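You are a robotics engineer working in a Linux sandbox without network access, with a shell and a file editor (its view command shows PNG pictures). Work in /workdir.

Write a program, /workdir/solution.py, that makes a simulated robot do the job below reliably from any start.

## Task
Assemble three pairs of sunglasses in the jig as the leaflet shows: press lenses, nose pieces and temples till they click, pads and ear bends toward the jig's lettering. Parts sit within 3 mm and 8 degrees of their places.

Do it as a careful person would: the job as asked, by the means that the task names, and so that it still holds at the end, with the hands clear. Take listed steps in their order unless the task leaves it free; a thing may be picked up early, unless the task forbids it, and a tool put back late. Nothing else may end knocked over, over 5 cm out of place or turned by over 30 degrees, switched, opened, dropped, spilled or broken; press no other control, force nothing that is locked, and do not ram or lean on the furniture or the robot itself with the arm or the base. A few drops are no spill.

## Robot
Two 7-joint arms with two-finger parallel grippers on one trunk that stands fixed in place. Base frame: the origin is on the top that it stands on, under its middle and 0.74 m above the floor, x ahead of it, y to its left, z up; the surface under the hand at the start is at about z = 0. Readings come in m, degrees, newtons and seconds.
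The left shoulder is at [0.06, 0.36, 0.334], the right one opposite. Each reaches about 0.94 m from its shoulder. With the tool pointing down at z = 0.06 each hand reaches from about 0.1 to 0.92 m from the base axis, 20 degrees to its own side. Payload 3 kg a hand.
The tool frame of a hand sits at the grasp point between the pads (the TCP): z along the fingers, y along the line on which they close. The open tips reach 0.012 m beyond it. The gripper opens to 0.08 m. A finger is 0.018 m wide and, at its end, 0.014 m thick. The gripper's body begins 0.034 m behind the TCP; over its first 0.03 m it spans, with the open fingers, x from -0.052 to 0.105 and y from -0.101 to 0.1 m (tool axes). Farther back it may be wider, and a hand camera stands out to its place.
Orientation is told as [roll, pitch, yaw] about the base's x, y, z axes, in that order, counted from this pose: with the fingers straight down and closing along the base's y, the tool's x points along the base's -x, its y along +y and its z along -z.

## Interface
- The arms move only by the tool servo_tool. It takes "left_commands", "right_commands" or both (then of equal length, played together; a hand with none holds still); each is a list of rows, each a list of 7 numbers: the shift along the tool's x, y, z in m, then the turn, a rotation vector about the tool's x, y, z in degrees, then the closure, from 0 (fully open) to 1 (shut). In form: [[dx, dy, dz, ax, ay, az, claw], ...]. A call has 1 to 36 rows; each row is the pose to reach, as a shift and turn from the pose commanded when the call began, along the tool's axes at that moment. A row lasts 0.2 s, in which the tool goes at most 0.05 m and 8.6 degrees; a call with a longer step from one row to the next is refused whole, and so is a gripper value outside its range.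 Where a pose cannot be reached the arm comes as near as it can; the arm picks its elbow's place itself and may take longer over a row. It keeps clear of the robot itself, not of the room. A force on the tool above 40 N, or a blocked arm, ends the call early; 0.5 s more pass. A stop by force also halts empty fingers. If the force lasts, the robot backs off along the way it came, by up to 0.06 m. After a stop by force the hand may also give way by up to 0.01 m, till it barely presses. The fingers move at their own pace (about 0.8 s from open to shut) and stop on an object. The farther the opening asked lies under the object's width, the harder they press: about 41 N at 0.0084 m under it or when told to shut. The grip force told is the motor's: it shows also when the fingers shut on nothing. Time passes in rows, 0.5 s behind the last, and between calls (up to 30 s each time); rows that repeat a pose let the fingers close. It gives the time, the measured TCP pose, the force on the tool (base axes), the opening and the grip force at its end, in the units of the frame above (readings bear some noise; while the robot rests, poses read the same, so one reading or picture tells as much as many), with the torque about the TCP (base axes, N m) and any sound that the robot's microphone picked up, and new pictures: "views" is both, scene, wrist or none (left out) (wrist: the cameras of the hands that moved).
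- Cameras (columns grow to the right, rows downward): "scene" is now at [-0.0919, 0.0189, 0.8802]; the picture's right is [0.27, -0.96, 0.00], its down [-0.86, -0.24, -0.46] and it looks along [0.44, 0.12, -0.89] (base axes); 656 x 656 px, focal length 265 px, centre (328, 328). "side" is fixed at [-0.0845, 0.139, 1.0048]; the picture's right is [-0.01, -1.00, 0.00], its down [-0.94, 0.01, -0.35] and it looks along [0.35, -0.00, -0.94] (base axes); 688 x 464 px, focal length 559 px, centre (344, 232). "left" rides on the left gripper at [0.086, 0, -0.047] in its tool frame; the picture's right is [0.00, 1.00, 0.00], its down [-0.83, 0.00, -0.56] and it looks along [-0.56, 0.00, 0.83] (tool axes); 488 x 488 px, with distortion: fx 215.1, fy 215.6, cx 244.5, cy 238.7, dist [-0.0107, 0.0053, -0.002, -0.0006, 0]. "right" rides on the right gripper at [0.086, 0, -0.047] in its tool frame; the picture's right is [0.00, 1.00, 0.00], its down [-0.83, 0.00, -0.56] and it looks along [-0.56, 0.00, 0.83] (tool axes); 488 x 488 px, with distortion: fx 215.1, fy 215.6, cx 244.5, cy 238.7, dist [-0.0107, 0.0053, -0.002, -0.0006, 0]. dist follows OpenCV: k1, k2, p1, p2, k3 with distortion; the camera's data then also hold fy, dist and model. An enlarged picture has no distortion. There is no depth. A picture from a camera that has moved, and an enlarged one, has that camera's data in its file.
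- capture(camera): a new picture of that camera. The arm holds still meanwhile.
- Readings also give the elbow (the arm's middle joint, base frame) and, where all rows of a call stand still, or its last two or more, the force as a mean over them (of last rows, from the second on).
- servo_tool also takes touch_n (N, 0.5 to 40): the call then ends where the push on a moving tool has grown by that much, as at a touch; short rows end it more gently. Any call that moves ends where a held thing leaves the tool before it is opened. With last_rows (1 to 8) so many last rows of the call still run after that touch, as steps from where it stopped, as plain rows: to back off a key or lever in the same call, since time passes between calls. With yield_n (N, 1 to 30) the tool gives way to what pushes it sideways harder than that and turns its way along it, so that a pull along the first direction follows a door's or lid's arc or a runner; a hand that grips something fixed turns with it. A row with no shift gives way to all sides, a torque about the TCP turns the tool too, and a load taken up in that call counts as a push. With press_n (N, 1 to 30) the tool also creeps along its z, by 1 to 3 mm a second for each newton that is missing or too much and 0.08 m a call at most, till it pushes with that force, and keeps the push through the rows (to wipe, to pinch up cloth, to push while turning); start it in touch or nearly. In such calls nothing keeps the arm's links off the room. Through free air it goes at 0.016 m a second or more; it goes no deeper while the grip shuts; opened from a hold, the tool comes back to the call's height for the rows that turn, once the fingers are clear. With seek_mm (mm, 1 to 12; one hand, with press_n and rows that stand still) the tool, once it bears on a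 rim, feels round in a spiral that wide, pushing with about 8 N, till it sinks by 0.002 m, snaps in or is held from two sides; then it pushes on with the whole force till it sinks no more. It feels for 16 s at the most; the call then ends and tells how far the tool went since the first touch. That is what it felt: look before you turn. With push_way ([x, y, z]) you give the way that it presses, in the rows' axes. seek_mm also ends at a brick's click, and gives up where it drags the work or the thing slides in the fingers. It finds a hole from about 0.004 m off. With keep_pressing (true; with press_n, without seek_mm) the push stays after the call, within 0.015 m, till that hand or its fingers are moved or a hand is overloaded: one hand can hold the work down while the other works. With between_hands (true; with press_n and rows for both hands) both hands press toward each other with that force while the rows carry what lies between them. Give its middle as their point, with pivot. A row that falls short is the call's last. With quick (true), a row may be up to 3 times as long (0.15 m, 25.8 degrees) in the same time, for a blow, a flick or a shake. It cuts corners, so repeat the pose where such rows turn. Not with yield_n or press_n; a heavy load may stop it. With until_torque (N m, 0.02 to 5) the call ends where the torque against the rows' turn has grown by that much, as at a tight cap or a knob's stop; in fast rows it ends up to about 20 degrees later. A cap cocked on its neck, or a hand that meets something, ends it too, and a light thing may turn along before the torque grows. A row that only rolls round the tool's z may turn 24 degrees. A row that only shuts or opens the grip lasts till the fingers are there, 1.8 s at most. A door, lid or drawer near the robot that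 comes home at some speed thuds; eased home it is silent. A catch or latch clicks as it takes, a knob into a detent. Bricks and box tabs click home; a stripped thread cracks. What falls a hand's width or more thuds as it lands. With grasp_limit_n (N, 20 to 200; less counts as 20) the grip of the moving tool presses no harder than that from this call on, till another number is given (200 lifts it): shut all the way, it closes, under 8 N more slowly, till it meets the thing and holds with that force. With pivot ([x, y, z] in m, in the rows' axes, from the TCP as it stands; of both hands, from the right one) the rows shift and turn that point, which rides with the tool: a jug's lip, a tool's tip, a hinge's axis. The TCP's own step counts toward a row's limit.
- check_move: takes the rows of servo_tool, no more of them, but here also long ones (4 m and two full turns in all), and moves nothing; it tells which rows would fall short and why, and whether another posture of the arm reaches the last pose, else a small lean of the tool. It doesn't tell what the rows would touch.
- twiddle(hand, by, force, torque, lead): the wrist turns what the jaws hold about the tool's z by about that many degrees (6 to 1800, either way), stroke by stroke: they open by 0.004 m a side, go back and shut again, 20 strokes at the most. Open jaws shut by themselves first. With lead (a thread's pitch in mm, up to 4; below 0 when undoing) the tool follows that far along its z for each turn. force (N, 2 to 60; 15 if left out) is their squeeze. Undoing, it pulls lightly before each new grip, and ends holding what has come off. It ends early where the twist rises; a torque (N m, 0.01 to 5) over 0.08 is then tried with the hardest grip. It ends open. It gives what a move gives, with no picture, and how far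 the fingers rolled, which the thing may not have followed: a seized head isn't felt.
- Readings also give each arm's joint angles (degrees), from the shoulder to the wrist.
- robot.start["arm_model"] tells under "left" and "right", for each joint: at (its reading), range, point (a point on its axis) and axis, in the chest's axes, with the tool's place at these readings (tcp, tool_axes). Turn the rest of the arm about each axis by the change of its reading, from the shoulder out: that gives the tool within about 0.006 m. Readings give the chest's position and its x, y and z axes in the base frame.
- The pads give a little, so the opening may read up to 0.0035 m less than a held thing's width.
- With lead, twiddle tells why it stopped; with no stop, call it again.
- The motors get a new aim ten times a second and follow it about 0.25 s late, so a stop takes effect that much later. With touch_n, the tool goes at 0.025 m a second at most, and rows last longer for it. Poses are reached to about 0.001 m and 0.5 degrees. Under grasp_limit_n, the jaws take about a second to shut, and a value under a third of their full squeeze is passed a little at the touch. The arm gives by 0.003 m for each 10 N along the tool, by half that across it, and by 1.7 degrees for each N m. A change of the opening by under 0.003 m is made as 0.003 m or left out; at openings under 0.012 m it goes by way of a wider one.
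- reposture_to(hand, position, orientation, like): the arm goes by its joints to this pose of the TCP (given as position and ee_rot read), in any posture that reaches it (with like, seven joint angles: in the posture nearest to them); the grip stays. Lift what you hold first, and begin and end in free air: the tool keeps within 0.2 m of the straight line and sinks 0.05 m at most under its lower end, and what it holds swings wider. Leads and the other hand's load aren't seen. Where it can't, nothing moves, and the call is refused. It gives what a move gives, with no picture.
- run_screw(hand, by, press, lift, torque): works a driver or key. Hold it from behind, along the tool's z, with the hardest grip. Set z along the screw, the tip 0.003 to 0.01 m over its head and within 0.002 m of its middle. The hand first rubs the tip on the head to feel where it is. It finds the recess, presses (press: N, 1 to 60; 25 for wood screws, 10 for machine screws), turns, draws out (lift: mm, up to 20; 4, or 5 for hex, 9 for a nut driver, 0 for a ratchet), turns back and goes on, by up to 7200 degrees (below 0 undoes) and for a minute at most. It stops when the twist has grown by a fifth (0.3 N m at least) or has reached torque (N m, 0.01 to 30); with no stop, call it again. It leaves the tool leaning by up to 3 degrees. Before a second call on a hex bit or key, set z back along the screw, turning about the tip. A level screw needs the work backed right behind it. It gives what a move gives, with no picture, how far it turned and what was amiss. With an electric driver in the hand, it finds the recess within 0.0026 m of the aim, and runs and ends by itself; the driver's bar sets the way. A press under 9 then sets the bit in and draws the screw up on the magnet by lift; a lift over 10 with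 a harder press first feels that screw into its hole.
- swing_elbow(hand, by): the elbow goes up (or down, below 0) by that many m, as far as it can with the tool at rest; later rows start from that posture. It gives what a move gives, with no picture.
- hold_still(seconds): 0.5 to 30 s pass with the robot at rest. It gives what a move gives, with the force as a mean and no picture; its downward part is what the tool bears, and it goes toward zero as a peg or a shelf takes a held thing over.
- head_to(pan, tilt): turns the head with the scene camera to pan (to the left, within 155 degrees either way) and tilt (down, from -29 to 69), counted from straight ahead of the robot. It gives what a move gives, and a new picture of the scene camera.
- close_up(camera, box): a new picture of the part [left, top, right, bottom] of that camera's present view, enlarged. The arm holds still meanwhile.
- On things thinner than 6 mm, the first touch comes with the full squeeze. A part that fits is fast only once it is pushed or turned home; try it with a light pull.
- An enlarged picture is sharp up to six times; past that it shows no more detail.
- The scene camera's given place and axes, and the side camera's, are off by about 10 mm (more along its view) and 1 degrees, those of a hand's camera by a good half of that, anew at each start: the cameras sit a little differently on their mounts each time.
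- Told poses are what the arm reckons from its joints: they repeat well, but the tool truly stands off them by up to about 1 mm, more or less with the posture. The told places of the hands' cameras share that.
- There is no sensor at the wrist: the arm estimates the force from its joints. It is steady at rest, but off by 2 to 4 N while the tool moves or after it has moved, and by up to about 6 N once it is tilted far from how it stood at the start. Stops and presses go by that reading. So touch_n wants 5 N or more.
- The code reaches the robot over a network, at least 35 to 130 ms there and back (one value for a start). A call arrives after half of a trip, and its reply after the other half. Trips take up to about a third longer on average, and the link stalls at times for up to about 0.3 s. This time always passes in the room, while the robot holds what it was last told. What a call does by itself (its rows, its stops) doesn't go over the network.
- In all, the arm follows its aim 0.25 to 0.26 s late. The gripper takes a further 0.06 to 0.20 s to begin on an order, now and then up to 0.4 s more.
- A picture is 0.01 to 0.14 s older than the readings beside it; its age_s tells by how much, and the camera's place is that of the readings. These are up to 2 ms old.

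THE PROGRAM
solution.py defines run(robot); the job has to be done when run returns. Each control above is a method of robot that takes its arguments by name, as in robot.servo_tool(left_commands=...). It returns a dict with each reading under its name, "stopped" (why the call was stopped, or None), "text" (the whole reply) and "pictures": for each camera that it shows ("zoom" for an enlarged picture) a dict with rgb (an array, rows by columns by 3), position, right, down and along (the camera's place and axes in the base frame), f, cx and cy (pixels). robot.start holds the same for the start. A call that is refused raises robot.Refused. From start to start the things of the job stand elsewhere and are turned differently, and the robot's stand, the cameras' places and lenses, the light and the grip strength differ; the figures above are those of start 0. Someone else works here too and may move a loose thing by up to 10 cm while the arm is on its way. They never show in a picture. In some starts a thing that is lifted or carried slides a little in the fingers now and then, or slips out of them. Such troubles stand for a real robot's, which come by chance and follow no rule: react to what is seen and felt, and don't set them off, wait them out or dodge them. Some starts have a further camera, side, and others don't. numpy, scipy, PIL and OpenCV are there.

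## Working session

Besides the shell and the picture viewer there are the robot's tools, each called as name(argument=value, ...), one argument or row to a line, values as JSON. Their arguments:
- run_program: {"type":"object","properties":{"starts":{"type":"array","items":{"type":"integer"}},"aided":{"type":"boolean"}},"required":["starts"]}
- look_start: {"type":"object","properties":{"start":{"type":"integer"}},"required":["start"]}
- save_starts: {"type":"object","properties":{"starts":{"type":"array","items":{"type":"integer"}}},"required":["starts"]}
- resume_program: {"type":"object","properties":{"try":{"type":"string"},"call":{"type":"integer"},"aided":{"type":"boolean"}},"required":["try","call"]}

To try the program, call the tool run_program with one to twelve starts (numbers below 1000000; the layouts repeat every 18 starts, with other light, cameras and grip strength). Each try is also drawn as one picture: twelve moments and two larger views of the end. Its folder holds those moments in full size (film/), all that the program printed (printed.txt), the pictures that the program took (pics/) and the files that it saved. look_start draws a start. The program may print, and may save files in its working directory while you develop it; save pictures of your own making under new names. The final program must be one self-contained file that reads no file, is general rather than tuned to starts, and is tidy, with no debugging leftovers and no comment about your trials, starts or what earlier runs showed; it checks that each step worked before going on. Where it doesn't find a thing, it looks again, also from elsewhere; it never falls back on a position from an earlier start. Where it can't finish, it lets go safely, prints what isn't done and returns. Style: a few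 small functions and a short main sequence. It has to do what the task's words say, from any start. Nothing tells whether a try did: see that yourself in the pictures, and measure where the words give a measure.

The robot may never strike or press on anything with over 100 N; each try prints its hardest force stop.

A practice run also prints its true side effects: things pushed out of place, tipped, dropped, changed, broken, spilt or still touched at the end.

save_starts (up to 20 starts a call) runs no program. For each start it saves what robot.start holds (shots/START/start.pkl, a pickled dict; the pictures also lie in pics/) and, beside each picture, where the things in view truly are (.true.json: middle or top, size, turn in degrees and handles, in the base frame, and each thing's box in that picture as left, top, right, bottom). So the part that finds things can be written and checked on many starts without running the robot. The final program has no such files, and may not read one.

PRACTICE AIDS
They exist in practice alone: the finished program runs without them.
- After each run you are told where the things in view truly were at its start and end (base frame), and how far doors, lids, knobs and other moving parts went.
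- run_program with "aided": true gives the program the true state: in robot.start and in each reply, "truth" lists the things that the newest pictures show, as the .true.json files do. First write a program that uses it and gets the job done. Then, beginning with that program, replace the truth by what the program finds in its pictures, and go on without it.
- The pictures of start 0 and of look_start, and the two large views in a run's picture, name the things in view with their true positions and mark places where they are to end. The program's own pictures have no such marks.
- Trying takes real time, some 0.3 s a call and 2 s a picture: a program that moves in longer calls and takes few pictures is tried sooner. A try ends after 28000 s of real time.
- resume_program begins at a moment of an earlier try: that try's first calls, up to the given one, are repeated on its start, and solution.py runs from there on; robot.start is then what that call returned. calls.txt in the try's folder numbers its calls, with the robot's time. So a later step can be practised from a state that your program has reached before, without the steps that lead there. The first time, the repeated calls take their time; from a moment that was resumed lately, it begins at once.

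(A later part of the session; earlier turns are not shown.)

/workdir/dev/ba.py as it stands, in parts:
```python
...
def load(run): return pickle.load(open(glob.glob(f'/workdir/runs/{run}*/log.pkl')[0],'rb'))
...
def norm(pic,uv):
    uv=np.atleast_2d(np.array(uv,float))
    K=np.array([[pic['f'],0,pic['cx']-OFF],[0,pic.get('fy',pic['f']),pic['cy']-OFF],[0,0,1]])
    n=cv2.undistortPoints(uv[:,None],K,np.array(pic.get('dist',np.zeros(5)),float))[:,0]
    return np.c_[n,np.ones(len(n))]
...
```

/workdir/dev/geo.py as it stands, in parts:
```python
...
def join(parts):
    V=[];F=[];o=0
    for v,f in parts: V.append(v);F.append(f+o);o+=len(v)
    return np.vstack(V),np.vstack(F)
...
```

View /workdir/tmp/a.png

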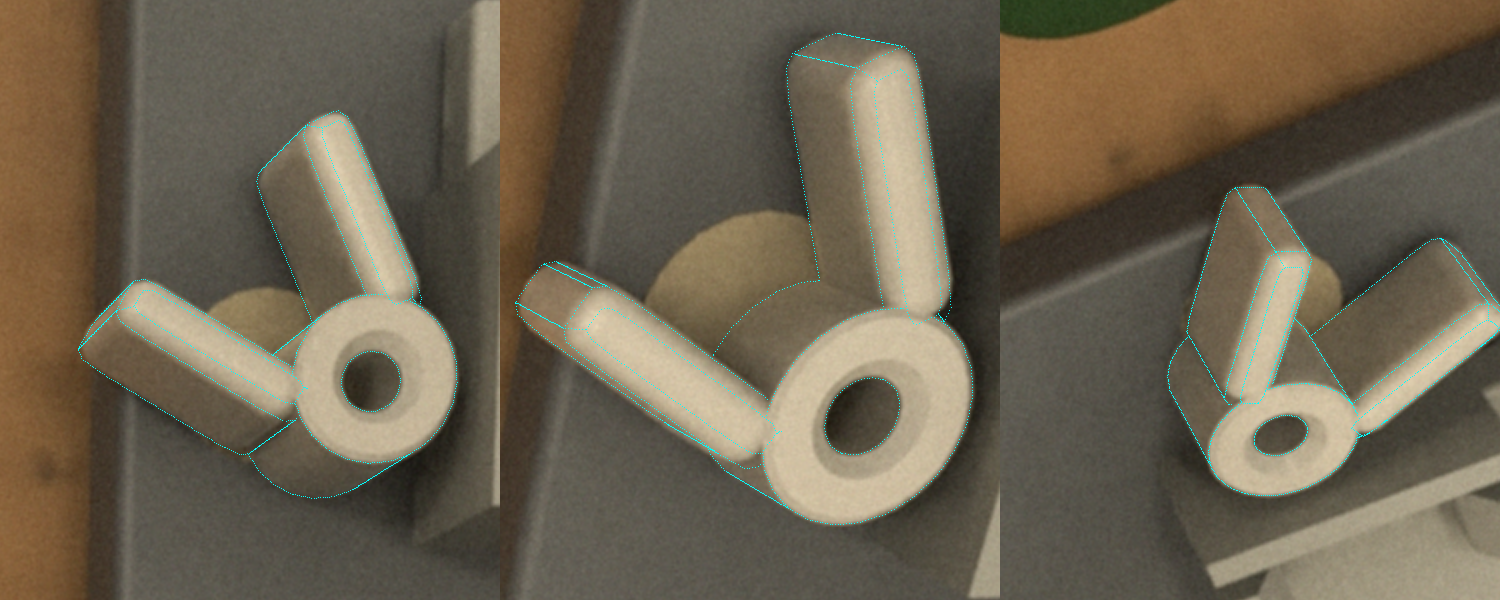

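View /workdir/tmp/b.png

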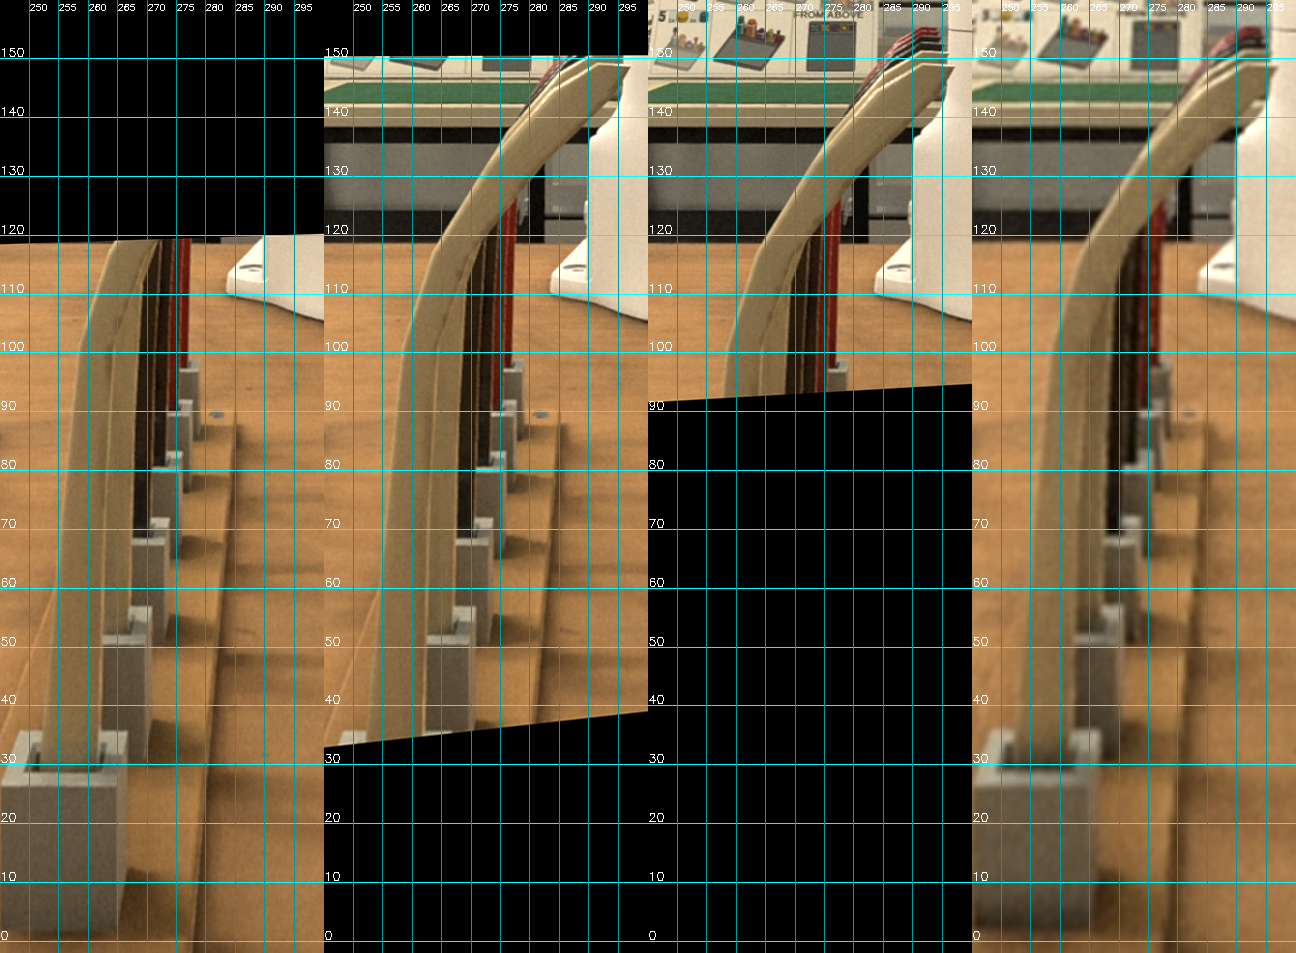

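```bash
cd /workdir
cat > tmp/k1.py <<'E'
import pickle,numpy as np
from scipy.spatial.transform import Rotation as Rot
np.set_printoptions(suppress=True,linewidth=170,precision=0)
S=pickle.load(open('shots/0/start.pkl','rb'))
def mk(name):
    m=S['arm_model'][name]; P=np.array(m['point'])*1e3+[0,0,334]; A=np.array(m['axis']); A/=np.linalg.norm(A,axis=1)[:,None]
    tcp=np.array(m['tcp'])*1e3+[0,0,334]; R0=np.array(m['tool_axes']).T; at=np.array(m['at']); rng=np.array(m['range'])
    def fk(q):
        R=np.eye(3); t=np.zeros(3); ps=[];ax=[]
        Rs=Rot.from_rotvec(A*np.radians(q-at)[:,None]).as_matrix()
        for i in range(7):
            ps.append(R@P[i]+t); ax.append(R@A[i]); t=t+R@(P[i]-Rs[i]@P[i]); R=R@Rs[i]
        return R@tcp+t,R@R0,np.array(ps),np.array(ax)
    def ik(p,R,q3=0):
        sg=1 if name=='right' else -1
        az=np.degrees(np.arctan2(p[1]-P[0,1],p[0]-P[0,0]))*sg
        yaw=np.degrees(np.arctan2(-R[1,0]+0,-R[0,0])) if 0 else np.degrees(np.arctan2(-R[0,1],R[1,1]))
        q=np.array([az,10,0,125,0,50,(az-sg*yaw+225)%360-225.])
        for it in range(40):
            x,Rc,ps,ax=fk(q); e=np.r_[p-x,200*Rot.from_matrix(R@Rc.T).as_rotvec()]
            if np.abs(e).max()<1: return q
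            J=np.r_[np.cross(ax,x-ps).T,200*ax.T]; J[:,2]*=W3
            dq=np.degrees(J.T@np.linalg.solve(J@J.T+100*np.eye(6),e)); dq[2]*=W3; dq*=min(1,25/np.abs(dq).max())
            q=np.clip(q+dq,rng[:,0]+4,rng[:,1]-4)
        return None
    return ik
W3=0
IK={n:mk(n) for n in('left','right')}
RZ=lambda a:Rot.from_euler('z',a,degrees=True).as_matrix(); RY=lambda a:Rot.from_euler('y',a,degrees=True).as_matrix()
D=np.diag([-1.,1,-1])
Js=sorted({(365,20),(365,-80),(315,-80),(315,170),(315,270),(365,-30),(365,220),(365,120)})
for J in Js:
    print('J',J)
    for k,(rx,row) in enumerate(zip(range(-100,101,40),(0,0,72,72,-72,-72))):
        o=f'  temple{k}'
        for side in(1,-1):
            res=[]
            for n in IK:
                for flip in(0,180):
                    ok=[]
                    for t in range(-20,61,10):
                        G=RY(t)@RZ(flip)@D
                        if all(IK[n](np.array([J[0]+rx,J[1]+345,z]),RZ(-90)@G) is not None for z in(120,160)) and all(IK[n](np.array([J[0]+row+3,J[1]+side*66.5,z]),G) is not None for z in(130,170)): ok.append(t)
                    if ok: res.append(f'{n[0]}{flip}:{ok[0]}..{ok[-1]}')
            o+=f' | {side:+d} '+' '.join(res)
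        print(o)
E
time python3 tmp/k1.py
```

```text
J (315, -80)
  temple0 | +1 l0:50..60 r0:-20..10 r180:-20..60 | -1 l0:50..60 r0:0..10 r180:0..60
  temple1 | +1 l0:50..60 r0:-20..10 r180:-20..60 | -1 l0:50..60 r0:0..10 r180:0..60
  temple2 | +1 l0:30..60 r0:-20..0 r180:-20..60 | -1 l0:30..60 r0:-20..0 r180:-20..60
  temple3 | +1 l0:20..60 r0:-20..0 r180:-20..60 | -1 l0:20..60 r0:-20..0 r180:-20..60
  temple4 | +1 l0:-20..60 l180:-20..0 r0:-20..-10 r180:-20..60 | -1 l0:-20..60 l180:-20..0 r180:20..60
  temple5 | +1 l0:-20..60 l180:-20..0 r0:-20..-20 r180:-20..60 | -1 l0:-20..60 l180:-20..0 r180:20..60
J (315, 170)
  temple0 | +1 r0:30..30 r180:30..60 | -1 r0:30..30 r180:30..60
  temple1 | +1 r180:40..60 | -1 r180:40..60
  temple2 | +1 r180:40..60 | -1 l0:-20..-20 l180:-20..-20 r180:40..60
  temple3 | +1 l0:60..60 r180:60..60 | -1 l0:-20..60 l180:-20..-10 r180:60..60
  temple4 | +1 l0:30..60 | -1 l0:10..60 l180:10..10
  temple5 | +1 l0:30..60 | -1 l0:10..60 l180:10..10
J (315, 270)
  temple0 | +1  | -1 
  temple1 | +1  | -1 
  temple2 | +1 l0:0..50 l180:0..10 | -1 l0:-20..50 l180:-20..10
  temple3 | +1 l0:0..60 l180:0..20 | -1 l0:-20..60 l180:-20..20
  temple4 | +1 l0:40..60 | -1 l0:30..60
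  temple5 | +1 l0:40..60 | -1 l0:30..60
J (365, -80)
  temple0 | +1 l0:40..60 r0:-20..10 r180:-20..60 | -1 l0:40..60 r0:-20..10 r180:-20..60
  temple1 | +1 l0:30..60 r0:-20..0 r180:-20..60 | -1 l0:30..60 r0:-20..0 r180:-20..60
  temple2 | +1 l0:20..60 r0:-20..0 r180:-20..60 | -1 l0:20..60 r0:-20..0 r180:-20..60
  temple3 | +1 l0:-20..60 l180:-20..0 r0:-20..-10 r180:-20..60 | -1 l0:-20..60 l180:-20..0 r0:-20..-10 r180:-20..60
  temple4 | +1 l0:-20..60 l180:-20..0 r180:-20..60 | -1 l0:-20..60 l180:-20..0 r180:10..60
  temple5 | +1 l0:-20..60 l180:-20..0 r180:-10..60 | -1 l0:-20..60 l180:-20..0 r180:10..60
J (365, -30)
  temple0 | +1 l0:60..60 r0:-20..10 r180:-20..60 | -1 l0:60..60 r0:-20..10 r180:-20..60
  temple1 | +1 l0:40..60 r0:-20..10 r180:-20..60 | -1 l0:40..60 r0:-20..10 r180:-20..60
  temple2 | +1 l0:30..60 r0:-20..0 r180:-20..60 | -1 l0:30..60 r0:-20..0 r180:-20..60
  temple3 | +1 l0:-20..60 l180:-20..0 r0:-10..-10 r180:-10..60 | -1 l0:-20..60 l180:-20..0 r0:-10..-10 r180:-10..60
  temple4 | +1 l0:-20..60 l180:-20..0 r180:-10..60 | -1 l0:-20..60 l180:-20..0 r180:-10..60
  temple5 | +1 l0:-20..60 l180:-20..0 r180:0..60 | -1 l0:-20..60 l180:-20..0 r180:0..60
J (365, 20)
  temple0 | +1 r0:-10..10 r180:-10..60 | -1 r0:-10..10 r180:-10..60
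  temple1 | +1 l0:60..60 r0:-10..10 r180:-10..60 | -1 l0:60..60 r0:-10..10 r180:-10..60
  temple2 | +1 l0:40..60 r0:0..0 r180:0..60 | -1 l0:40..60 r0:0..0 r180:0..60
  temple3 | +1 l0:-20..60 l180:-20..10 r0:0..0 r180:0..60 | -1 l0:-20..60 l180:-20..10 r0:0..0 r180:0..60
  temple4 | +1 l0:-20..60 l180:-20..10 r180:10..60 | -1 l0:-20..60 l180:-20..10 r180:10..60
  temple5 | +1 l0:-20..60 l180:-20..10 r180:10..60 | -1 l0:-20..60 l180:-20..10 r180:10..60
J (365, 120)
  temple0 | +1 r0:20..20 r180:20..60 | -1 r0:20..20 r180:20..60
  temple1 | +1 r0:20..20 r180:20..60 | -1 r0:20..20 r180:20..60
  temple2 | +1 l0:-20..60 l180:-20..-20 r180:30..60 | -1 l0:-20..60 l180:-20..-20 r180:30..60
  temple3 | +1 l0:-20..60 l180:-20..10 r180:30..60 | -1 l0:-20..60 l180:-20..10 r180:30..60
  temple4 | +1 l0:10..60 l180:10..10 r180:40..60 | -1 l0:-20..60 l180:-20..10 r180:40..60
  temple5 | +1 l0:10..60 l180:10..10 | -1 l0:-20..60 l180:-20..10
J (365, 220)
  temple0 | +1  | -1 l0:-20..-20 l180:-20..-20
  temple1 | +1  | -1 l0:-20..-10 l180:-20..-10
  temple2 | +1 l0:-20..60 l180:-20..20 | -1 l0:-20..60 l180:-20..20
  temple3 | +1 l0:-20..60 l180:-20..20 | -1 l0:-20..60 l180:-20..20
  temple4 | +1 l0:30..60 | -1 l0:10..60 l180:10..20
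  temple5 | +1 l0:30..60 | -1 l0:10..60 l180:10..20
real	0m19.510s
user	0m19.573s
sys	0m0.056s
```

```bash
cd /workdir; cat > tmp/k2.py <<'E'
exec(open('tmp/k1.py').read().split("def mk")[0])
from scipy.optimize import minimize
m=S['arm_model']['left']; P=np.array(m['point'])*1e3+[0,0,334]; A=np.array(m['axis']); A/=np.linalg.norm(A,axis=1)[:,None]
tcp=np.array(m['tcp'])*1e3+[0,0,334]; R0=np.array(m['tool_axes']).T; at=np.array(m['at']); rng=np.array(m['range'])
def fk(q):
    R=np.eye(3); t=np.zeros(3); ps=[];ax=[]
    Rs=Rot.from_rotvec(A*np.radians(q-at)[:,None]).as_matrix()
    for i in range(7):
        ps.append(R@P[i]+t); ax.append(R@A[i]); t=t+R@(P[i]-Rs[i]@P[i]); R=R@Rs[i]
    return R@tcp+t,R@R0,np.array(ps),np.array(ax)
D=np.diag([-1.,1,-1])
for z in(10,130):
  q=np.array([0,0,10,130,0,50,0.])
  for r in range(330,140,-20):
    p=np.array([60+r,360,z])
    con=lambda q:np.r_[(fk(q)[0]-p)/10,Rot.from_matrix(fk(q)[1]@D.T).as_rotvec()*20]
    o=minimize(lambda q:((q[2])**2+q[4]**2)/1e3,q+[0,0,3,0,3,0,0],constraints=dict(type='eq',fun=con),bounds=rng+[3,-3],method='SLSQP'); q=o.x
    print(z,r,o.success,q,'elbow',fk(q)[2][3]-[60,360,0],'wrist',fk(q)[2][4]-[60,360,0])
E
python3 tmp/k2.py
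```

```text
10 330 True [ -0.  19.  -0. 164.   0.  -3.   0.] elbow [182.   0. 605.] wrist [242.   0. 217.]
10 310 True [ -0.  19.  -0. 167.   0.  -6.   0.] elbow [179.   0. 607.] wrist [222.   0. 217.]
10 290 True [ -0.  18.  -0. 170.   0.  -8.   0.] elbow [176.   0. 609.] wrist [202.   0. 217.]
10 270 True [-12.  20.  22. 171.  38. -12. -29.] elbow [180.   8. 606.] wrist [193. -42. 217.]
10 250 True [-26.  24.  38. 171.  56. -17. -45.] elbow [190.  36. 597.] wrist [188. -62. 217.]
10 230 True [-43.  34.  53. 171.  66. -29. -58.] elbow [204. 100. 568.] wrist [183. -74. 217.]
10 210 False [-43.  35.  56. 171.  69. -30. -58.] elbow [205.  99. 568.] wrist [182. -85. 222.]
10 190 False [-43.  35.  59. 171.  72. -30. -58.] elbow [204.  96. 570.] wrist [180. -95. 228.]
10 170 False [-43.  35.  62. 171.  75. -30. -58.] elbow [203.  92. 573.] wrist [ 178. -105.  234.]
10 150 False [-43.  35.  65. 171.  78. -30. -58.] elbow [202.  88. 575.] wrist [ 175. -115.  240.]
130 330 True [ -0. -11.  -0. 169.   0.  23.   0.] elbow [ 19.   0. 660.] wrist [242.   0. 337.]
130 310 True [-35. -18.  44. 171.  30.  26. -20.] elbow [ -3. -72. 653.] wrist [228. -31. 337.]
130 290 True [-53. -37.  71. 171.  61.  40. -40.] elbow [ -38. -181.  603.] wrist [223. -57. 337.]
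130 270 False [-61. -88.  90. 171.  90.  88. -53.] elbow [ -82. -316.  348.] wrist [220. -66. 332.]
130 250 False [-61. -80.  91. 171.  90.  80. -53.] elbow [ -79. -312.  389.] wrist [220. -66. 321.]
130 230 False [-61. -72.  92. 171.  90.  73. -53.] elbow [ -72. -304.  429.] wrist [218. -67. 310.]
130 210 False [-62. -64.  94. 171.  90.  65. -53.] elbow [ -61. -291.  469.] wrist [216. -70. 299.]
130 190 False [-63. -56.  95. 171.  90.  57. -54.] elbow [ -47. -274.  506.] wrist [212. -74. 289.]
130 170 False [-64. -47.  97. 171.  90.  49. -54.] elbow [ -30. -252.  540.] wrist [208. -80. 279.]
130 150 False [-66. -39. 100. 171.  90.  41. -54.] elbow [ -10. -225.  571.] wrist [203. -86. 271.]
```

```bash
cd /workdir; ls; cat dev/base0.py; cat solution.py
```

```text
dev
pics
runs
shots
solution.py
start0
tmp
import os, sys, pickle, time
import numpy as np, cv2
from scipy.spatial.transform import Rotation as Rot
R0 = np.diag([-1., 1, -1])
def rot(rpy): return Rot.from_euler('xyz', rpy, degrees=True).as_matrix() @ R0
def RZ(a): return Rot.from_euler('z', a, degrees=True).as_matrix()
def RY(a): return Rot.from_euler('y', a, degrees=True).as_matrix()
CAM=np.array([0.086,0,-0.047]); ALONG=np.array([-0.562,0,0.827])
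LOG=[]
class Arm:
    def __init__(s, robot, name):
        s.r, s.n = robot, name; s.last = robot.start; s.claw = 0
    def pose(s): return np.array(s.last[s.n+'_position']), rot(s.last[s.n+'_ee_rot'])
    def go(s, p, R, step=0.04, hold=1, **kw):
        p0, R0_ = s.pose()
        d = R0_.T @ (np.array(p)-p0); w = Rot.from_matrix(R0_.T @ R).as_rotvec(degrees=True)
        n = int(max(1, np.ceil(np.linalg.norm(d)/step), np.ceil(np.linalg.norm(w)/8)))
        rows = [[*(d*k/n), *(w*k/n), s.claw] for k in range(1, n+1)]
        rows += [rows[-1]]*hold
        s.last = s.r.servo_tool(**{s.n+'_commands': [[float(v) for v in r] for r in rows]}, **kw)
        l=s.last
        print(s.n, np.round(p,4), l[s.n+'_position'], l[s.n+'_ee_rot'], l['stopped'], l[s.n+'_contact_force'], l[s.n+'_gripper_width'],l[s.n+'_finger_force'],l[s.n+'_joint angles'])
        return s.last
    def aim(s, target, dist, yaw=0, pitch=0, pix=(244,238)):
        R = RZ(yaw)@RY(pitch)@R0
        d = ALONG+np.array([-0.827,0,-0.562])*(pix[1]-238.7)/215+np.array([0,1,0])*(pix[0]-244.5)/215
        d/=np.linalg.norm(d)
        p = np.array(target)-R@(CAM+d*dist)
        s.go(p,R,hold=3)
    def snap(s, box=None, tag=''):
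        if box is None: r=s.r.capture(camera=s.n); pic=r['pictures'][s.n]
        else: r=s.r.close_up(camera=s.n, box=[int(b) for b in box]); pic=r['pictures']['zoom']
        LOG.append(dict(pic=pic,tag=tag,hand=s.n,last={k:v for k,v in s.last.items() if k not in('pictures','text')},truth=r.get('truth')))
        return pic
    def zoom_at(s, X, z, tag=''):
        p,R=s.pose(); c=R.T@(np.array(X)-p)-CAM
        u=244.5+215*c[1]/(c@ALONG); v=238.7+215*(c@[-0.827,0,-0.562])/(c@ALONG)
        h=244/z
        u=np.clip(u,h,488-h); v=np.clip(v,h,488-h)
        return s.snap([u-h,v-h,u+h,v+h],tag)
def dump(): pickle.dump(LOG,open('log.pkl','wb'))
import sys; sys.path.insert(0,'/workdir/dev')
from base0 import *
def run(robot):
    L, R = Arm(robot, 'left'), Arm(robot, 'right')
    T=robot.start['truth']
    bl=[t for t in T if t['name'].startswith('black click')]
    J=np.array([max(t['centre'][0] for t in bl)-0.02, bl[0]['centre'][1]-0.353,0.013])
    L.go([0.45, J[1]+0.42, 0.33], rot([0,0,0]))
    R.go([0.45,J[1],0.3], rot([0,0,0]))
    f=[t for t in T if 'front' in t['name'] and t['tilt']==0 and t['centre'][2]==0.019][0]
    X=np.array(f['centre']); ax=RZ(f['yaw'])[:,0]
    for g,(yaw,pitch) in enumerate([(0,34),(0,0),(60,5),(-60,5),(100,10),(-100,10)]):
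        R.aim(X,0.19,yaw,pitch); R.zoom_at(J,1.4,f'jig{g}')
        for d in(-0.045,0,0.045): R.zoom_at(X+ax*d,4.5,f'front{g}')
    R.go([0.42,J[1]-0.1,0.25], rot([0,0,0]))
    name={'cream':'blue','red':'brown','black':'green'}[f['name'].split()[0]]
    X=np.array([t for t in T if name in t['name'] and t['centre'][1]>J[1]-0.19][0]['centre'])
    for g,(yaw,pitch,d) in enumerate([(0,34,.15),(0,0,.15),(60,0,.15),(-60,0,.15),(-90,-35,.16)]):
        R.aim(X,d,yaw,pitch); R.zoom_at(X+[0,0.09,0],1.2,f'ljig{g}'); R.zoom_at(X,4.5,f'lens{g}')
    R.go([0.42,J[1]-0.1,0.25], rot([0,0,0]))
    dump()
```

```bash
cd /workdir; cat dev/ba.py; cat dev/geo.py; cat tmp/k1.py; ls tmp runs
```

```text
"""Development only: hand-eye calibration from SIFT matches, rectified views."""
import pickle,glob,numpy as np,cv2,itertools
from scipy.spatial.transform import Rotation as Rot
from scipy.optimize import least_squares
def load(run): return pickle.load(open(glob.glob(f'/workdir/runs/{run}*/log.pkl')[0],'rb'))
def told(pic):
    R=np.array([pic['right'],pic['down'],pic['along']]).T
    u,_,vt=np.linalg.svd(R); return np.array(pic['position']),u@vt
def cam(pic,e):
    p,R=told(pic); return p+R@e[:3], R@Rot.from_rotvec(e[3:6]).as_matrix()
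def norm(pic,uv):
    uv=np.atleast_2d(np.array(uv,float))
    K=np.array([[pic['f'],0,pic['cx']-OFF],[0,pic.get('fy',pic['f']),pic['cy']-OFF],[0,0,1]])
    n=cv2.undistortPoints(uv[:,None],K,np.array(pic.get('dist',np.zeros(5)),float))[:,0]
    return np.c_[n,np.ones(len(n))]
OFF=0.5
def proj(pic,e,X):
    p,R=cam(pic,e); c=(np.atleast_2d(X)-p)@R
    return c[:,:2]/c[:,2:]*pic['f']+[pic['cx']-OFF,pic['cy']-OFF]
def onplane(pic,e,uv,z):
    p,R=cam(pic,e); d=norm(pic,uv)@R.T
    return p+d*((z-p[2])/d[:,2])[:,None]
def ortho(pic,e,c,z,half,res):
    n=np.round(2*np.array(half)/res).astype(int)
    gx=c[0]+half[0]-(np.arange(n[0])+.5)*res; gy=c[1]+half[1]-(np.arange(n[1])+.5)*res
    X=np.stack([*np.meshgrid(gx,gy,indexing='ij'),np.full(n,z)],-1).reshape(-1,3)
    uv=proj(pic,e,X).reshape(*n,2).astype(np.float32)
    return cv2.remap(pic['rgb'],uv,None,cv2.INTER_CUBIC),uv
def grid(im,c,half,res,step,o=(0,0)):
    im=im.copy(); ov=im.copy()
    for ax in (0,1):
        lo,hi=c[ax]-half[ax]-o[ax],c[ax]+half[ax]-o[ax]
        for k in range(int(np.ceil(lo/step)),int(hi/step)+1):
            t=int(round((hi-k*step)/res-.5))
            if ax==0: cv2.line(ov,(0,t),(im.shape[1],t),(0,255,255),1); cv2.putText(im,'%g'%round(k*step*1e3,1),(0,t-1),0,0.35,(255,255,255)); 
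            else: cv2.line(ov,(t,0),(t,im.shape[0]),(0,255,255),1); cv2.putText(im,'%g'%round(k*step*1e3,1),(t+1,10),0,0.35,(255,255,255))
    return cv2.addWeighted(im,0.8,ov,0.2,0)
def tri(obs,e):
    A=np.zeros((3,3)); b=np.zeros(3)
    for pic,uv in obs:
        p,R=cam(pic,e); d=(norm(pic,uv)@R.T)[0]; d/=np.linalg.norm(d)
        M=np.eye(3)-np.outer(d,d); A+=M; b+=M@p
    return np.linalg.solve(A,b)
"""Development only: meshes, edge sampling, joint fit of pose / hand-eye / shape."""
import numpy as np, cv2
np.set_printoptions(suppress=True,linewidth=160)
from scipy.spatial.transform import Rotation as Rot
from scipy.optimize import least_squares
from scipy.ndimage import map_coordinates
from ba import *
def rect(cx,cy,hx,hy,z): return np.array([[cx-hx,cy-hy,z],[cx+hx,cy-hy,z],[cx+hx,cy+hy,z],[cx-hx,cy+hy,z]],float)
def oval(cx,cy,a,b,z,n=48,p=2,off=0):
    t=np.arange(n)*2*np.pi/n; c,s=np.cos(t),np.sin(t)
    r=(np.abs(c)**p+np.abs(s)**p)**(-1/p)
    P=np.c_[a*r*c,b*r*s]
    N=np.c_[np.sign(c)*np.abs(c)**(p-1)/a,np.sign(s)*np.abs(s)**(p-1)/b]; N/=np.linalg.norm(N,axis=1)[:,None]
    return np.c_[P+off*N+[cx,cy],np.full(n,z)]
def loft(rings,closed=False):
    """rings CCW, going up on the outside. returns V, F"""
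    n=len(rings[0]); V=np.vstack(rings); F=[]; m=len(rings)
    for k in range(m if closed else m-1):
        a,b=k*n,((k+1)%m)*n
        for i in range(n):
            j=(i+1)%n; F+=[(a+i,a+j,b+j),(a+i,b+j,b+i)]
    if not closed:
        V=np.vstack([V,rings[0].mean(0),rings[-1].mean(0)])
        for i in range(n):
            j=(i+1)%n; F+=[(m*n,j,i),(m*n+1,(m-1)*n+i,(m-1)*n+j)]
    return V,np.array(F)
def box(x0,x1,y0,y1,z0,z1): return loft([rect((x0+x1)/2,(y0+y1)/2,abs(x1-x0)/2,abs(y1-y0)/2,z) for z in (z0,z1)])
def join(parts):
    V=[];F=[];o=0
    for v,f in parts: V.append(v);F.append(f+o);o+=len(v)
    return np.vstack(V),np.vstack(F)
def edges(F):
    D={}
    for k,f in enumerate(F):
        for i in range(3): D.setdefault(tuple(sorted((f[i],f[(i+1)%3]))),[]).append(k)
    return np.array([(*e,*fs) for e,fs in D.items() if len(fs)==2])
def samples(V,F,E,eye,step,sharp=25,eps=0.15):
    """V in mm; eye in model frame. returns (a,b,t)"""
    T=V[F]; N=np.cross(T[:,1]-T[:,0],T[:,2]-T[:,0]); N/=np.linalg.norm(N,axis=1)[:,None]+1e-12
    face=((eye-T[:,0])*N).sum(1)>0
    f1,f2=face[E[:,2]],face[E[:,3]]
    sh=(N[E[:,2]]*N[E[:,3]]).sum(1)<np.cos(np.radians(sharp))
    e=E[(f1!=f2)|(sh&f1)]
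    ln=np.linalg.norm(V[e[:,0]]-V[e[:,1]],axis=1); cum=np.r_[0,np.cumsum(ln)]
    s=np.arange(step/2,cum[-1],step); k=np.searchsorted(cum,s)-1
    a,b,t=e[k,0],e[k,1],(s-cum[k])/ln[k]
    P=V[a]+(V[b]-V[a])*t[:,None]-eye
    M=np.linalg.inv((T[face]-eye).transpose(0,2,1)).astype(np.float32)
    ok=np.ones(len(P),bool)
    for i in range(0,len(P),500):
        Pi=P[i:i+500]; lam=M@Pi.T.astype(np.float32)
        ok[i:i+500]=~((lam.min(1)>-1e-6)&(lam.sum(1)>1+eps/np.linalg.norm(Pi,axis=1))).any(0)
    return a[ok],b[ok],t[ok]
def place(pose,V): return V*1e-3@Rot.from_rotvec(pose[3:]).as_matrix().T+pose[:3]
def eye_of(pic,e,pose): return Rot.from_rotvec(pose[3:]).as_matrix().T@(cam(pic,e)[0]-pose[:3])*1e3
def draw(pic,e,pose,V,F,sc=2,step=0.5,col=(0,255,255),im=None,sharp=25):
    a,b,t=samples(V,F,edges(F),eye_of(pic,e,pose),step,sharp)
    uv=proj(pic,e,place(pose,V[a]+(V[b]-V[a])*t[:,None]))
    if im is None: im=cv2.resize(pic['rgb'],None,fx=sc,fy=sc,interpolation=cv2.INTER_CUBIC)
    q=np.round((uv+.5)*sc-.5).astype(int); ok=(q>=0).all(1)&(q<im.shape[0]).all(1)
    im[q[ok,1],q[ok,0]]=col
    return im
def match(pic,uv,n,w,sig):
    if 'blur' not in pic: pic['blur']=cv2.GaussianBlur(np.sqrt(pic['rgb'].astype(np.float32)),(0,0),1.0)
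    t=np.arange(-w,w+.1,.5); Q=(uv[:,None]+n[:,None]*t[:,None]).astype(np.float32)
    I=cv2.remap(pic['blur'],Q,None,cv2.INTER_CUBIC,borderMode=cv2.BORDER_REPLICATE)
    g=np.linalg.norm(I[:,2:]-I[:,:-2],axis=2); t=t[1:-1]
    pk=(g[:,1:-1]>=g[:,:-2])&(g[:,1:-1]>g[:,2:])
    sc=pk*np.minimum(g[:,1:-1],0.6)*np.exp(-t[1:-1]**2/(2*sig**2)); k=sc.argmax(1)+1; i=np.arange(len(k))
    d=0.5*0.5*(g[i,k-1]-g[i,k+1])/np.minimum(g[i,k-1]-2*g[i,k]+g[i,k+1],-1e-9)
    return t[k]+np.clip(d,-.5,.5), np.clip((sc.max(1)-0.06)/0.3,0,1)
def fit(pics,model,S,pose,e,free_s=(),free_pose=range(6),free_e=(),sigs=(4,3,2,1.5,1.5),step=1.0,per_view=None,sharp=25,verbose=True):
    """model(S)->V,F ; sigs in mm if <0 else px. per_view: group index per pic for own 3-dof shift"""
    S=dict(S); pose=np.array(pose,float); e=np.array(e,float); fs,fp,fe=list(free_s),list(free_pose),list(free_e)
    ng=0 if per_view is None else max(per_view)+1; sh=np.zeros((max(ng,1),6))
    def unpack(x):
        s=dict(S); s.update({k:x[i] for i,k in enumerate(fs)}); p=pose.copy(); ee=e.copy()
        p[fp]=x[len(fs):len(fs)+len(fp)]*1e-3; ee[fe]=x[len(fs)+len(fp):len(fs)+len(fp)+len(fe)]*1e-3
        return s,p,ee,(x[len(x)-6*ng:].reshape(-1,6)*1e-3 if ng else sh)
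    x=np.r_[[S[k] for k in fs],pose[fp]*1e3,e[fe]*1e3,np.zeros(6*ng)]; x0=x.copy()
    E=edges(model(S)[1]); G=per_view if ng else [0]*len(pics)
    for sig in sigs:
        s,p,ee,d=unpack(x); V,F=model(s); obs=[]
        for pic,g in zip(pics,G):
            a,b,t=samples(V,F,E,eye_of(pic,ee,p),step,sharp)
            P=V[a]+(V[b]-V[a])*t[:,None]; uv=proj(pic,ee+d[g],place(p,P))
            tn=proj(pic,ee+d[g],place(p,P+(V[b]-V[a])*1e-3))-uv; n=tn[:,::-1]*[1,-1]/np.linalg.norm(tn,axis=1)[:,None]
            ok=(uv>4).all(1)&(uv<484).all(1)
            if 'mask' in pic: ok[ok]=pic['mask'][uv[ok,1].astype(int),uv[ok,0].astype(int)]
            if ok.sum()<3: continue
            sg=sig if sig>0 else -sig*1e-3*pic['f']/np.linalg.norm(cam(pic,ee)[0]-p[:3])
            off,w=match(pic,uv[ok],n[ok],int(2.5*sg+2),sg)
            obs.append((pic,g,a[ok],b[ok],t[ok],uv[ok]+n[ok]*off[:,None],n[ok],w,sg))
        def res(x):
            s,p,ee,d=unpack(x); W=place(p,model(s)[0] if fs else V)
            r=[((proj(pic,ee+d[g],W[a]+(W[b]-W[a])*t[:,None])-q)*n).sum(1)*np.sqrt(w)/sg*2 for pic,g,a,b,t,q,n,w,sg in obs]
            return np.concatenate(r+[(x-x0)[:len(fs)]*0.3,(d*[2e3,2e3,2e3,1e3,1e3,1e3]).ravel()])
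        r0=res(x); J=np.array([(res(x+1e-3*u)-r0)/1e-3 for u in np.eye(len(x))]).T; dx=np.zeros(len(x)); nm=len(r0)-len(fs)-d.size
        for _ in range(10):
            r=r0+J@dx; w=1/(1+r**2); w[nm:]=1
            dx=-np.linalg.solve((J.T*w)@J+1e-3*np.eye(len(x)),(J.T*w)@r0)
        x=x+dx
    s,p,ee,d=unpack(x)
    if verbose:
        print('med res',np.mean(np.minimum(np.abs(r),2)).round(3),'pose',(p[:3]*1e3).round(2),np.degrees(p[3:]).round(2),'e',(ee[:3]*1e3).round(2),np.degrees(ee[3:]).round(3),{k:round(float(s[k]),2) for k in fs})
        if ng: print(np.c_[d[:,:3]*1e3,np.degrees(d[:,3:])].round(2))
    return s,p,ee,d
def mont(ims,cols,name='/workdir/tmp/a.png'):
    h=max(i.shape[0] for i in ims); w=max(i.shape[1] for i in ims); rows=(len(ims)+cols-1)//cols
    M=np.zeros((rows*h,cols*w,3),np.uint8)
    for k,i in enumerate(ims): M[k//cols*h:k//cols*h+i.shape[0],k%cols*w:k%cols*w+i.shape[1]]=i
    cv2.imwrite(name,M[:,:,::-1])

def prism_y(prof,y0,y1):
    """profile in (x,z) extruded along y"""
    P=np.array(prof,float); A=np.sum(P[:,0]*np.roll(P[:,1],-1)-P[:,1]*np.roll(P[:,0],-1))
    if A>0: P=P[::-1]
    return loft([np.c_[P[:,0],np.full(len(P),y),P[:,1]] for y in sorted((y0,y1))])
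def prism_x(prof,x0,x1):
    P=np.array(prof,float); A=np.sum(P[:,0]*np.roll(P[:,1],-1)-P[:,1]*np.roll(P[:,0],-1))
    if A<0: P=P[::-1]
    return loft([np.c_[np.full(len(P),x),P[:,0],P[:,1]] for x in sorted((x0,x1))])
def jig_mesh():
    P=[box(-117.4,117.4,-97.4,97.4,0,8)]
    for k in(-72,0,72):
        P.append(box(k-16,k+18,-76,76,8,13))
        for s in(-1,1):
            P.append(loft([oval(k+8,s*88,6,6,z,24) for z in (7,8.5)]))
            P.append(prism_x([(s*y,z) for y,z in[(77,8),(77,20.4),(74.3,20.4),(71.8,17.4),(71.8,8)]],k+8-12,k+8+12))
            for t in(-1,1):
                P.append(prism_y([(k+8+t*x,z) for x,z in[(12,8),(12,20.4),(9.35,20.4),(6.85,17.4),(6.85,8)]],s*64.4,s*71.9))
    return join(P)
def front_mesh(a,b,p):
    P=[]
    for s in(-1,1):
        P.append(loft([oval(0,s*33,a,b,z,48,p,o) for o,z in[(3.2,0),(4,1.1),(4,5.5),(3.3,6.4),(1.5,6.4),(.3,4.7),(.3,2.6),(-1.3,2.6),(-1.3,.5),(-1,0)]],True))
        P.append(loft([rect(8,s*66.5,a_,b_,z) for a_,b_,z in[(6.5,5,0),(6.5,5,12.4),(4.55,3.05,12.4),(3.15,1.65,10.9),(3.15,1.65,3)]]))
    P.append(box(4,12,-10,10,1.5,5.4))
    P.append(loft([oval(8,0,r,r,z,16) for r,z in[(1.8,4),(1.8,9.8),(.9,10.8)]]))
    return join(P)
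def fixed(pic,e):
    p=dict(pic); pos,R=cam(p,e); p.update(position=pos,right=R[:,0],down=R[:,1],along=R[:,2]); return p
import pickle,numpy as np
from scipy.spatial.transform import Rotation as Rot
np.set_printoptions(suppress=True,linewidth=170,precision=0)
S=pickle.load(open('shots/0/start.pkl','rb'))
def mk(name):
    m=S['arm_model'][name]; P=np.array(m['point'])*1e3+[0,0,334]; A=np.array(m['axis']); A/=np.linalg.norm(A,axis=1)[:,None]
    tcp=np.array(m['tcp'])*1e3+[0,0,334]; R0=np.array(m['tool_axes']).T; at=np.array(m['at']); rng=np.array(m['range'])
    def fk(q):
        R=np.eye(3); t=np.zeros(3); ps=[];ax=[]
        Rs=Rot.from_rotvec(A*np.radians(q-at)[:,None]).as_matrix()
        for i in range(7):
            ps.append(R@P[i]+t); ax.append(R@A[i]); t=t+R@(P[i]-Rs[i]@P[i]); R=R@Rs[i]
        return R@tcp+t,R@R0,np.array(ps),np.array(ax)
    def ik(p,R,q3=0):
        sg=1 if name=='right' else -1
        az=np.degrees(np.arctan2(p[1]-P[0,1],p[0]-P[0,0]))*sg
        yaw=np.degrees(np.arctan2(-R[1,0]+0,-R[0,0])) if 0 else np.degrees(np.arctan2(-R[0,1],R[1,1]))
        q=np.array([az,10,0,125,0,50,(az-sg*yaw+225)%360-225.])
        for it in range(40):
            x,Rc,ps,ax=fk(q); e=np.r_[p-x,200*Rot.from_matrix(R@Rc.T).as_rotvec()]
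            if np.abs(e).max()<1: return q
            J=np.r_[np.cross(ax,x-ps).T,200*ax.T]; J[:,2]*=W3
            dq=np.degrees(J.T@np.linalg.solve(J@J.T+100*np.eye(6),e)); dq[2]*=W3; dq*=min(1,25/np.abs(dq).max())
            q=np.clip(q+dq,rng[:,0]+4,rng[:,1]-4)
        return None
    return ik
W3=0
IK={n:mk(n) for n in('left','right')}
RZ=lambda a:Rot.from_euler('z',a,degrees=True).as_matrix(); RY=lambda a:Rot.from_euler('y',a,degrees=True).as_matrix()
D=np.diag([-1.,1,-1])
Js=sorted({(365,20),(365,-80),(315,-80),(315,170),(315,270),(365,-30),(365,220),(365,120)})
for J in Js:
    print('J',J)
    for k,(rx,row) in enumerate(zip(range(-100,101,40),(0,0,72,72,-72,-72))):
        o=f'  temple{k}'
        for side in(1,-1):
            res=[]
            for n in IK:
                for flip in(0,180):
                    ok=[]
                    for t in range(-20,61,10):
                        G=RY(t)@RZ(flip)@D
                        if all(IK[n](np.array([J[0]+rx,J[1]+345,z]),RZ(-90)@G) is not None for z in(120,160)) and all(IK[n](np.array([J[0]+row+3,J[1]+side*66.5,z]),G) is not None for z in(130,170)): ok.append(t)
                    if ok: res.append(f'{n[0]}{flip}:{ok[0]}..{ok[-1]}')
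            o+=f' | {side:+d} '+' '.join(res)
        print(o)
runs:
002_start0
003_start2
004_start2
005_start0
005_start14
005_start3

tmp:
a.png
b.png
e_left2.pkl
jig003.pkl
jig005.pkl
k1.py
k2.py
logm.py
mont.py
side0.png
side1.png
side2.png
sum.py
sum.txt
sum2.py
t1.py
t2.py
t3.py
t4.py
t5.py
t6.py
t7.py
```

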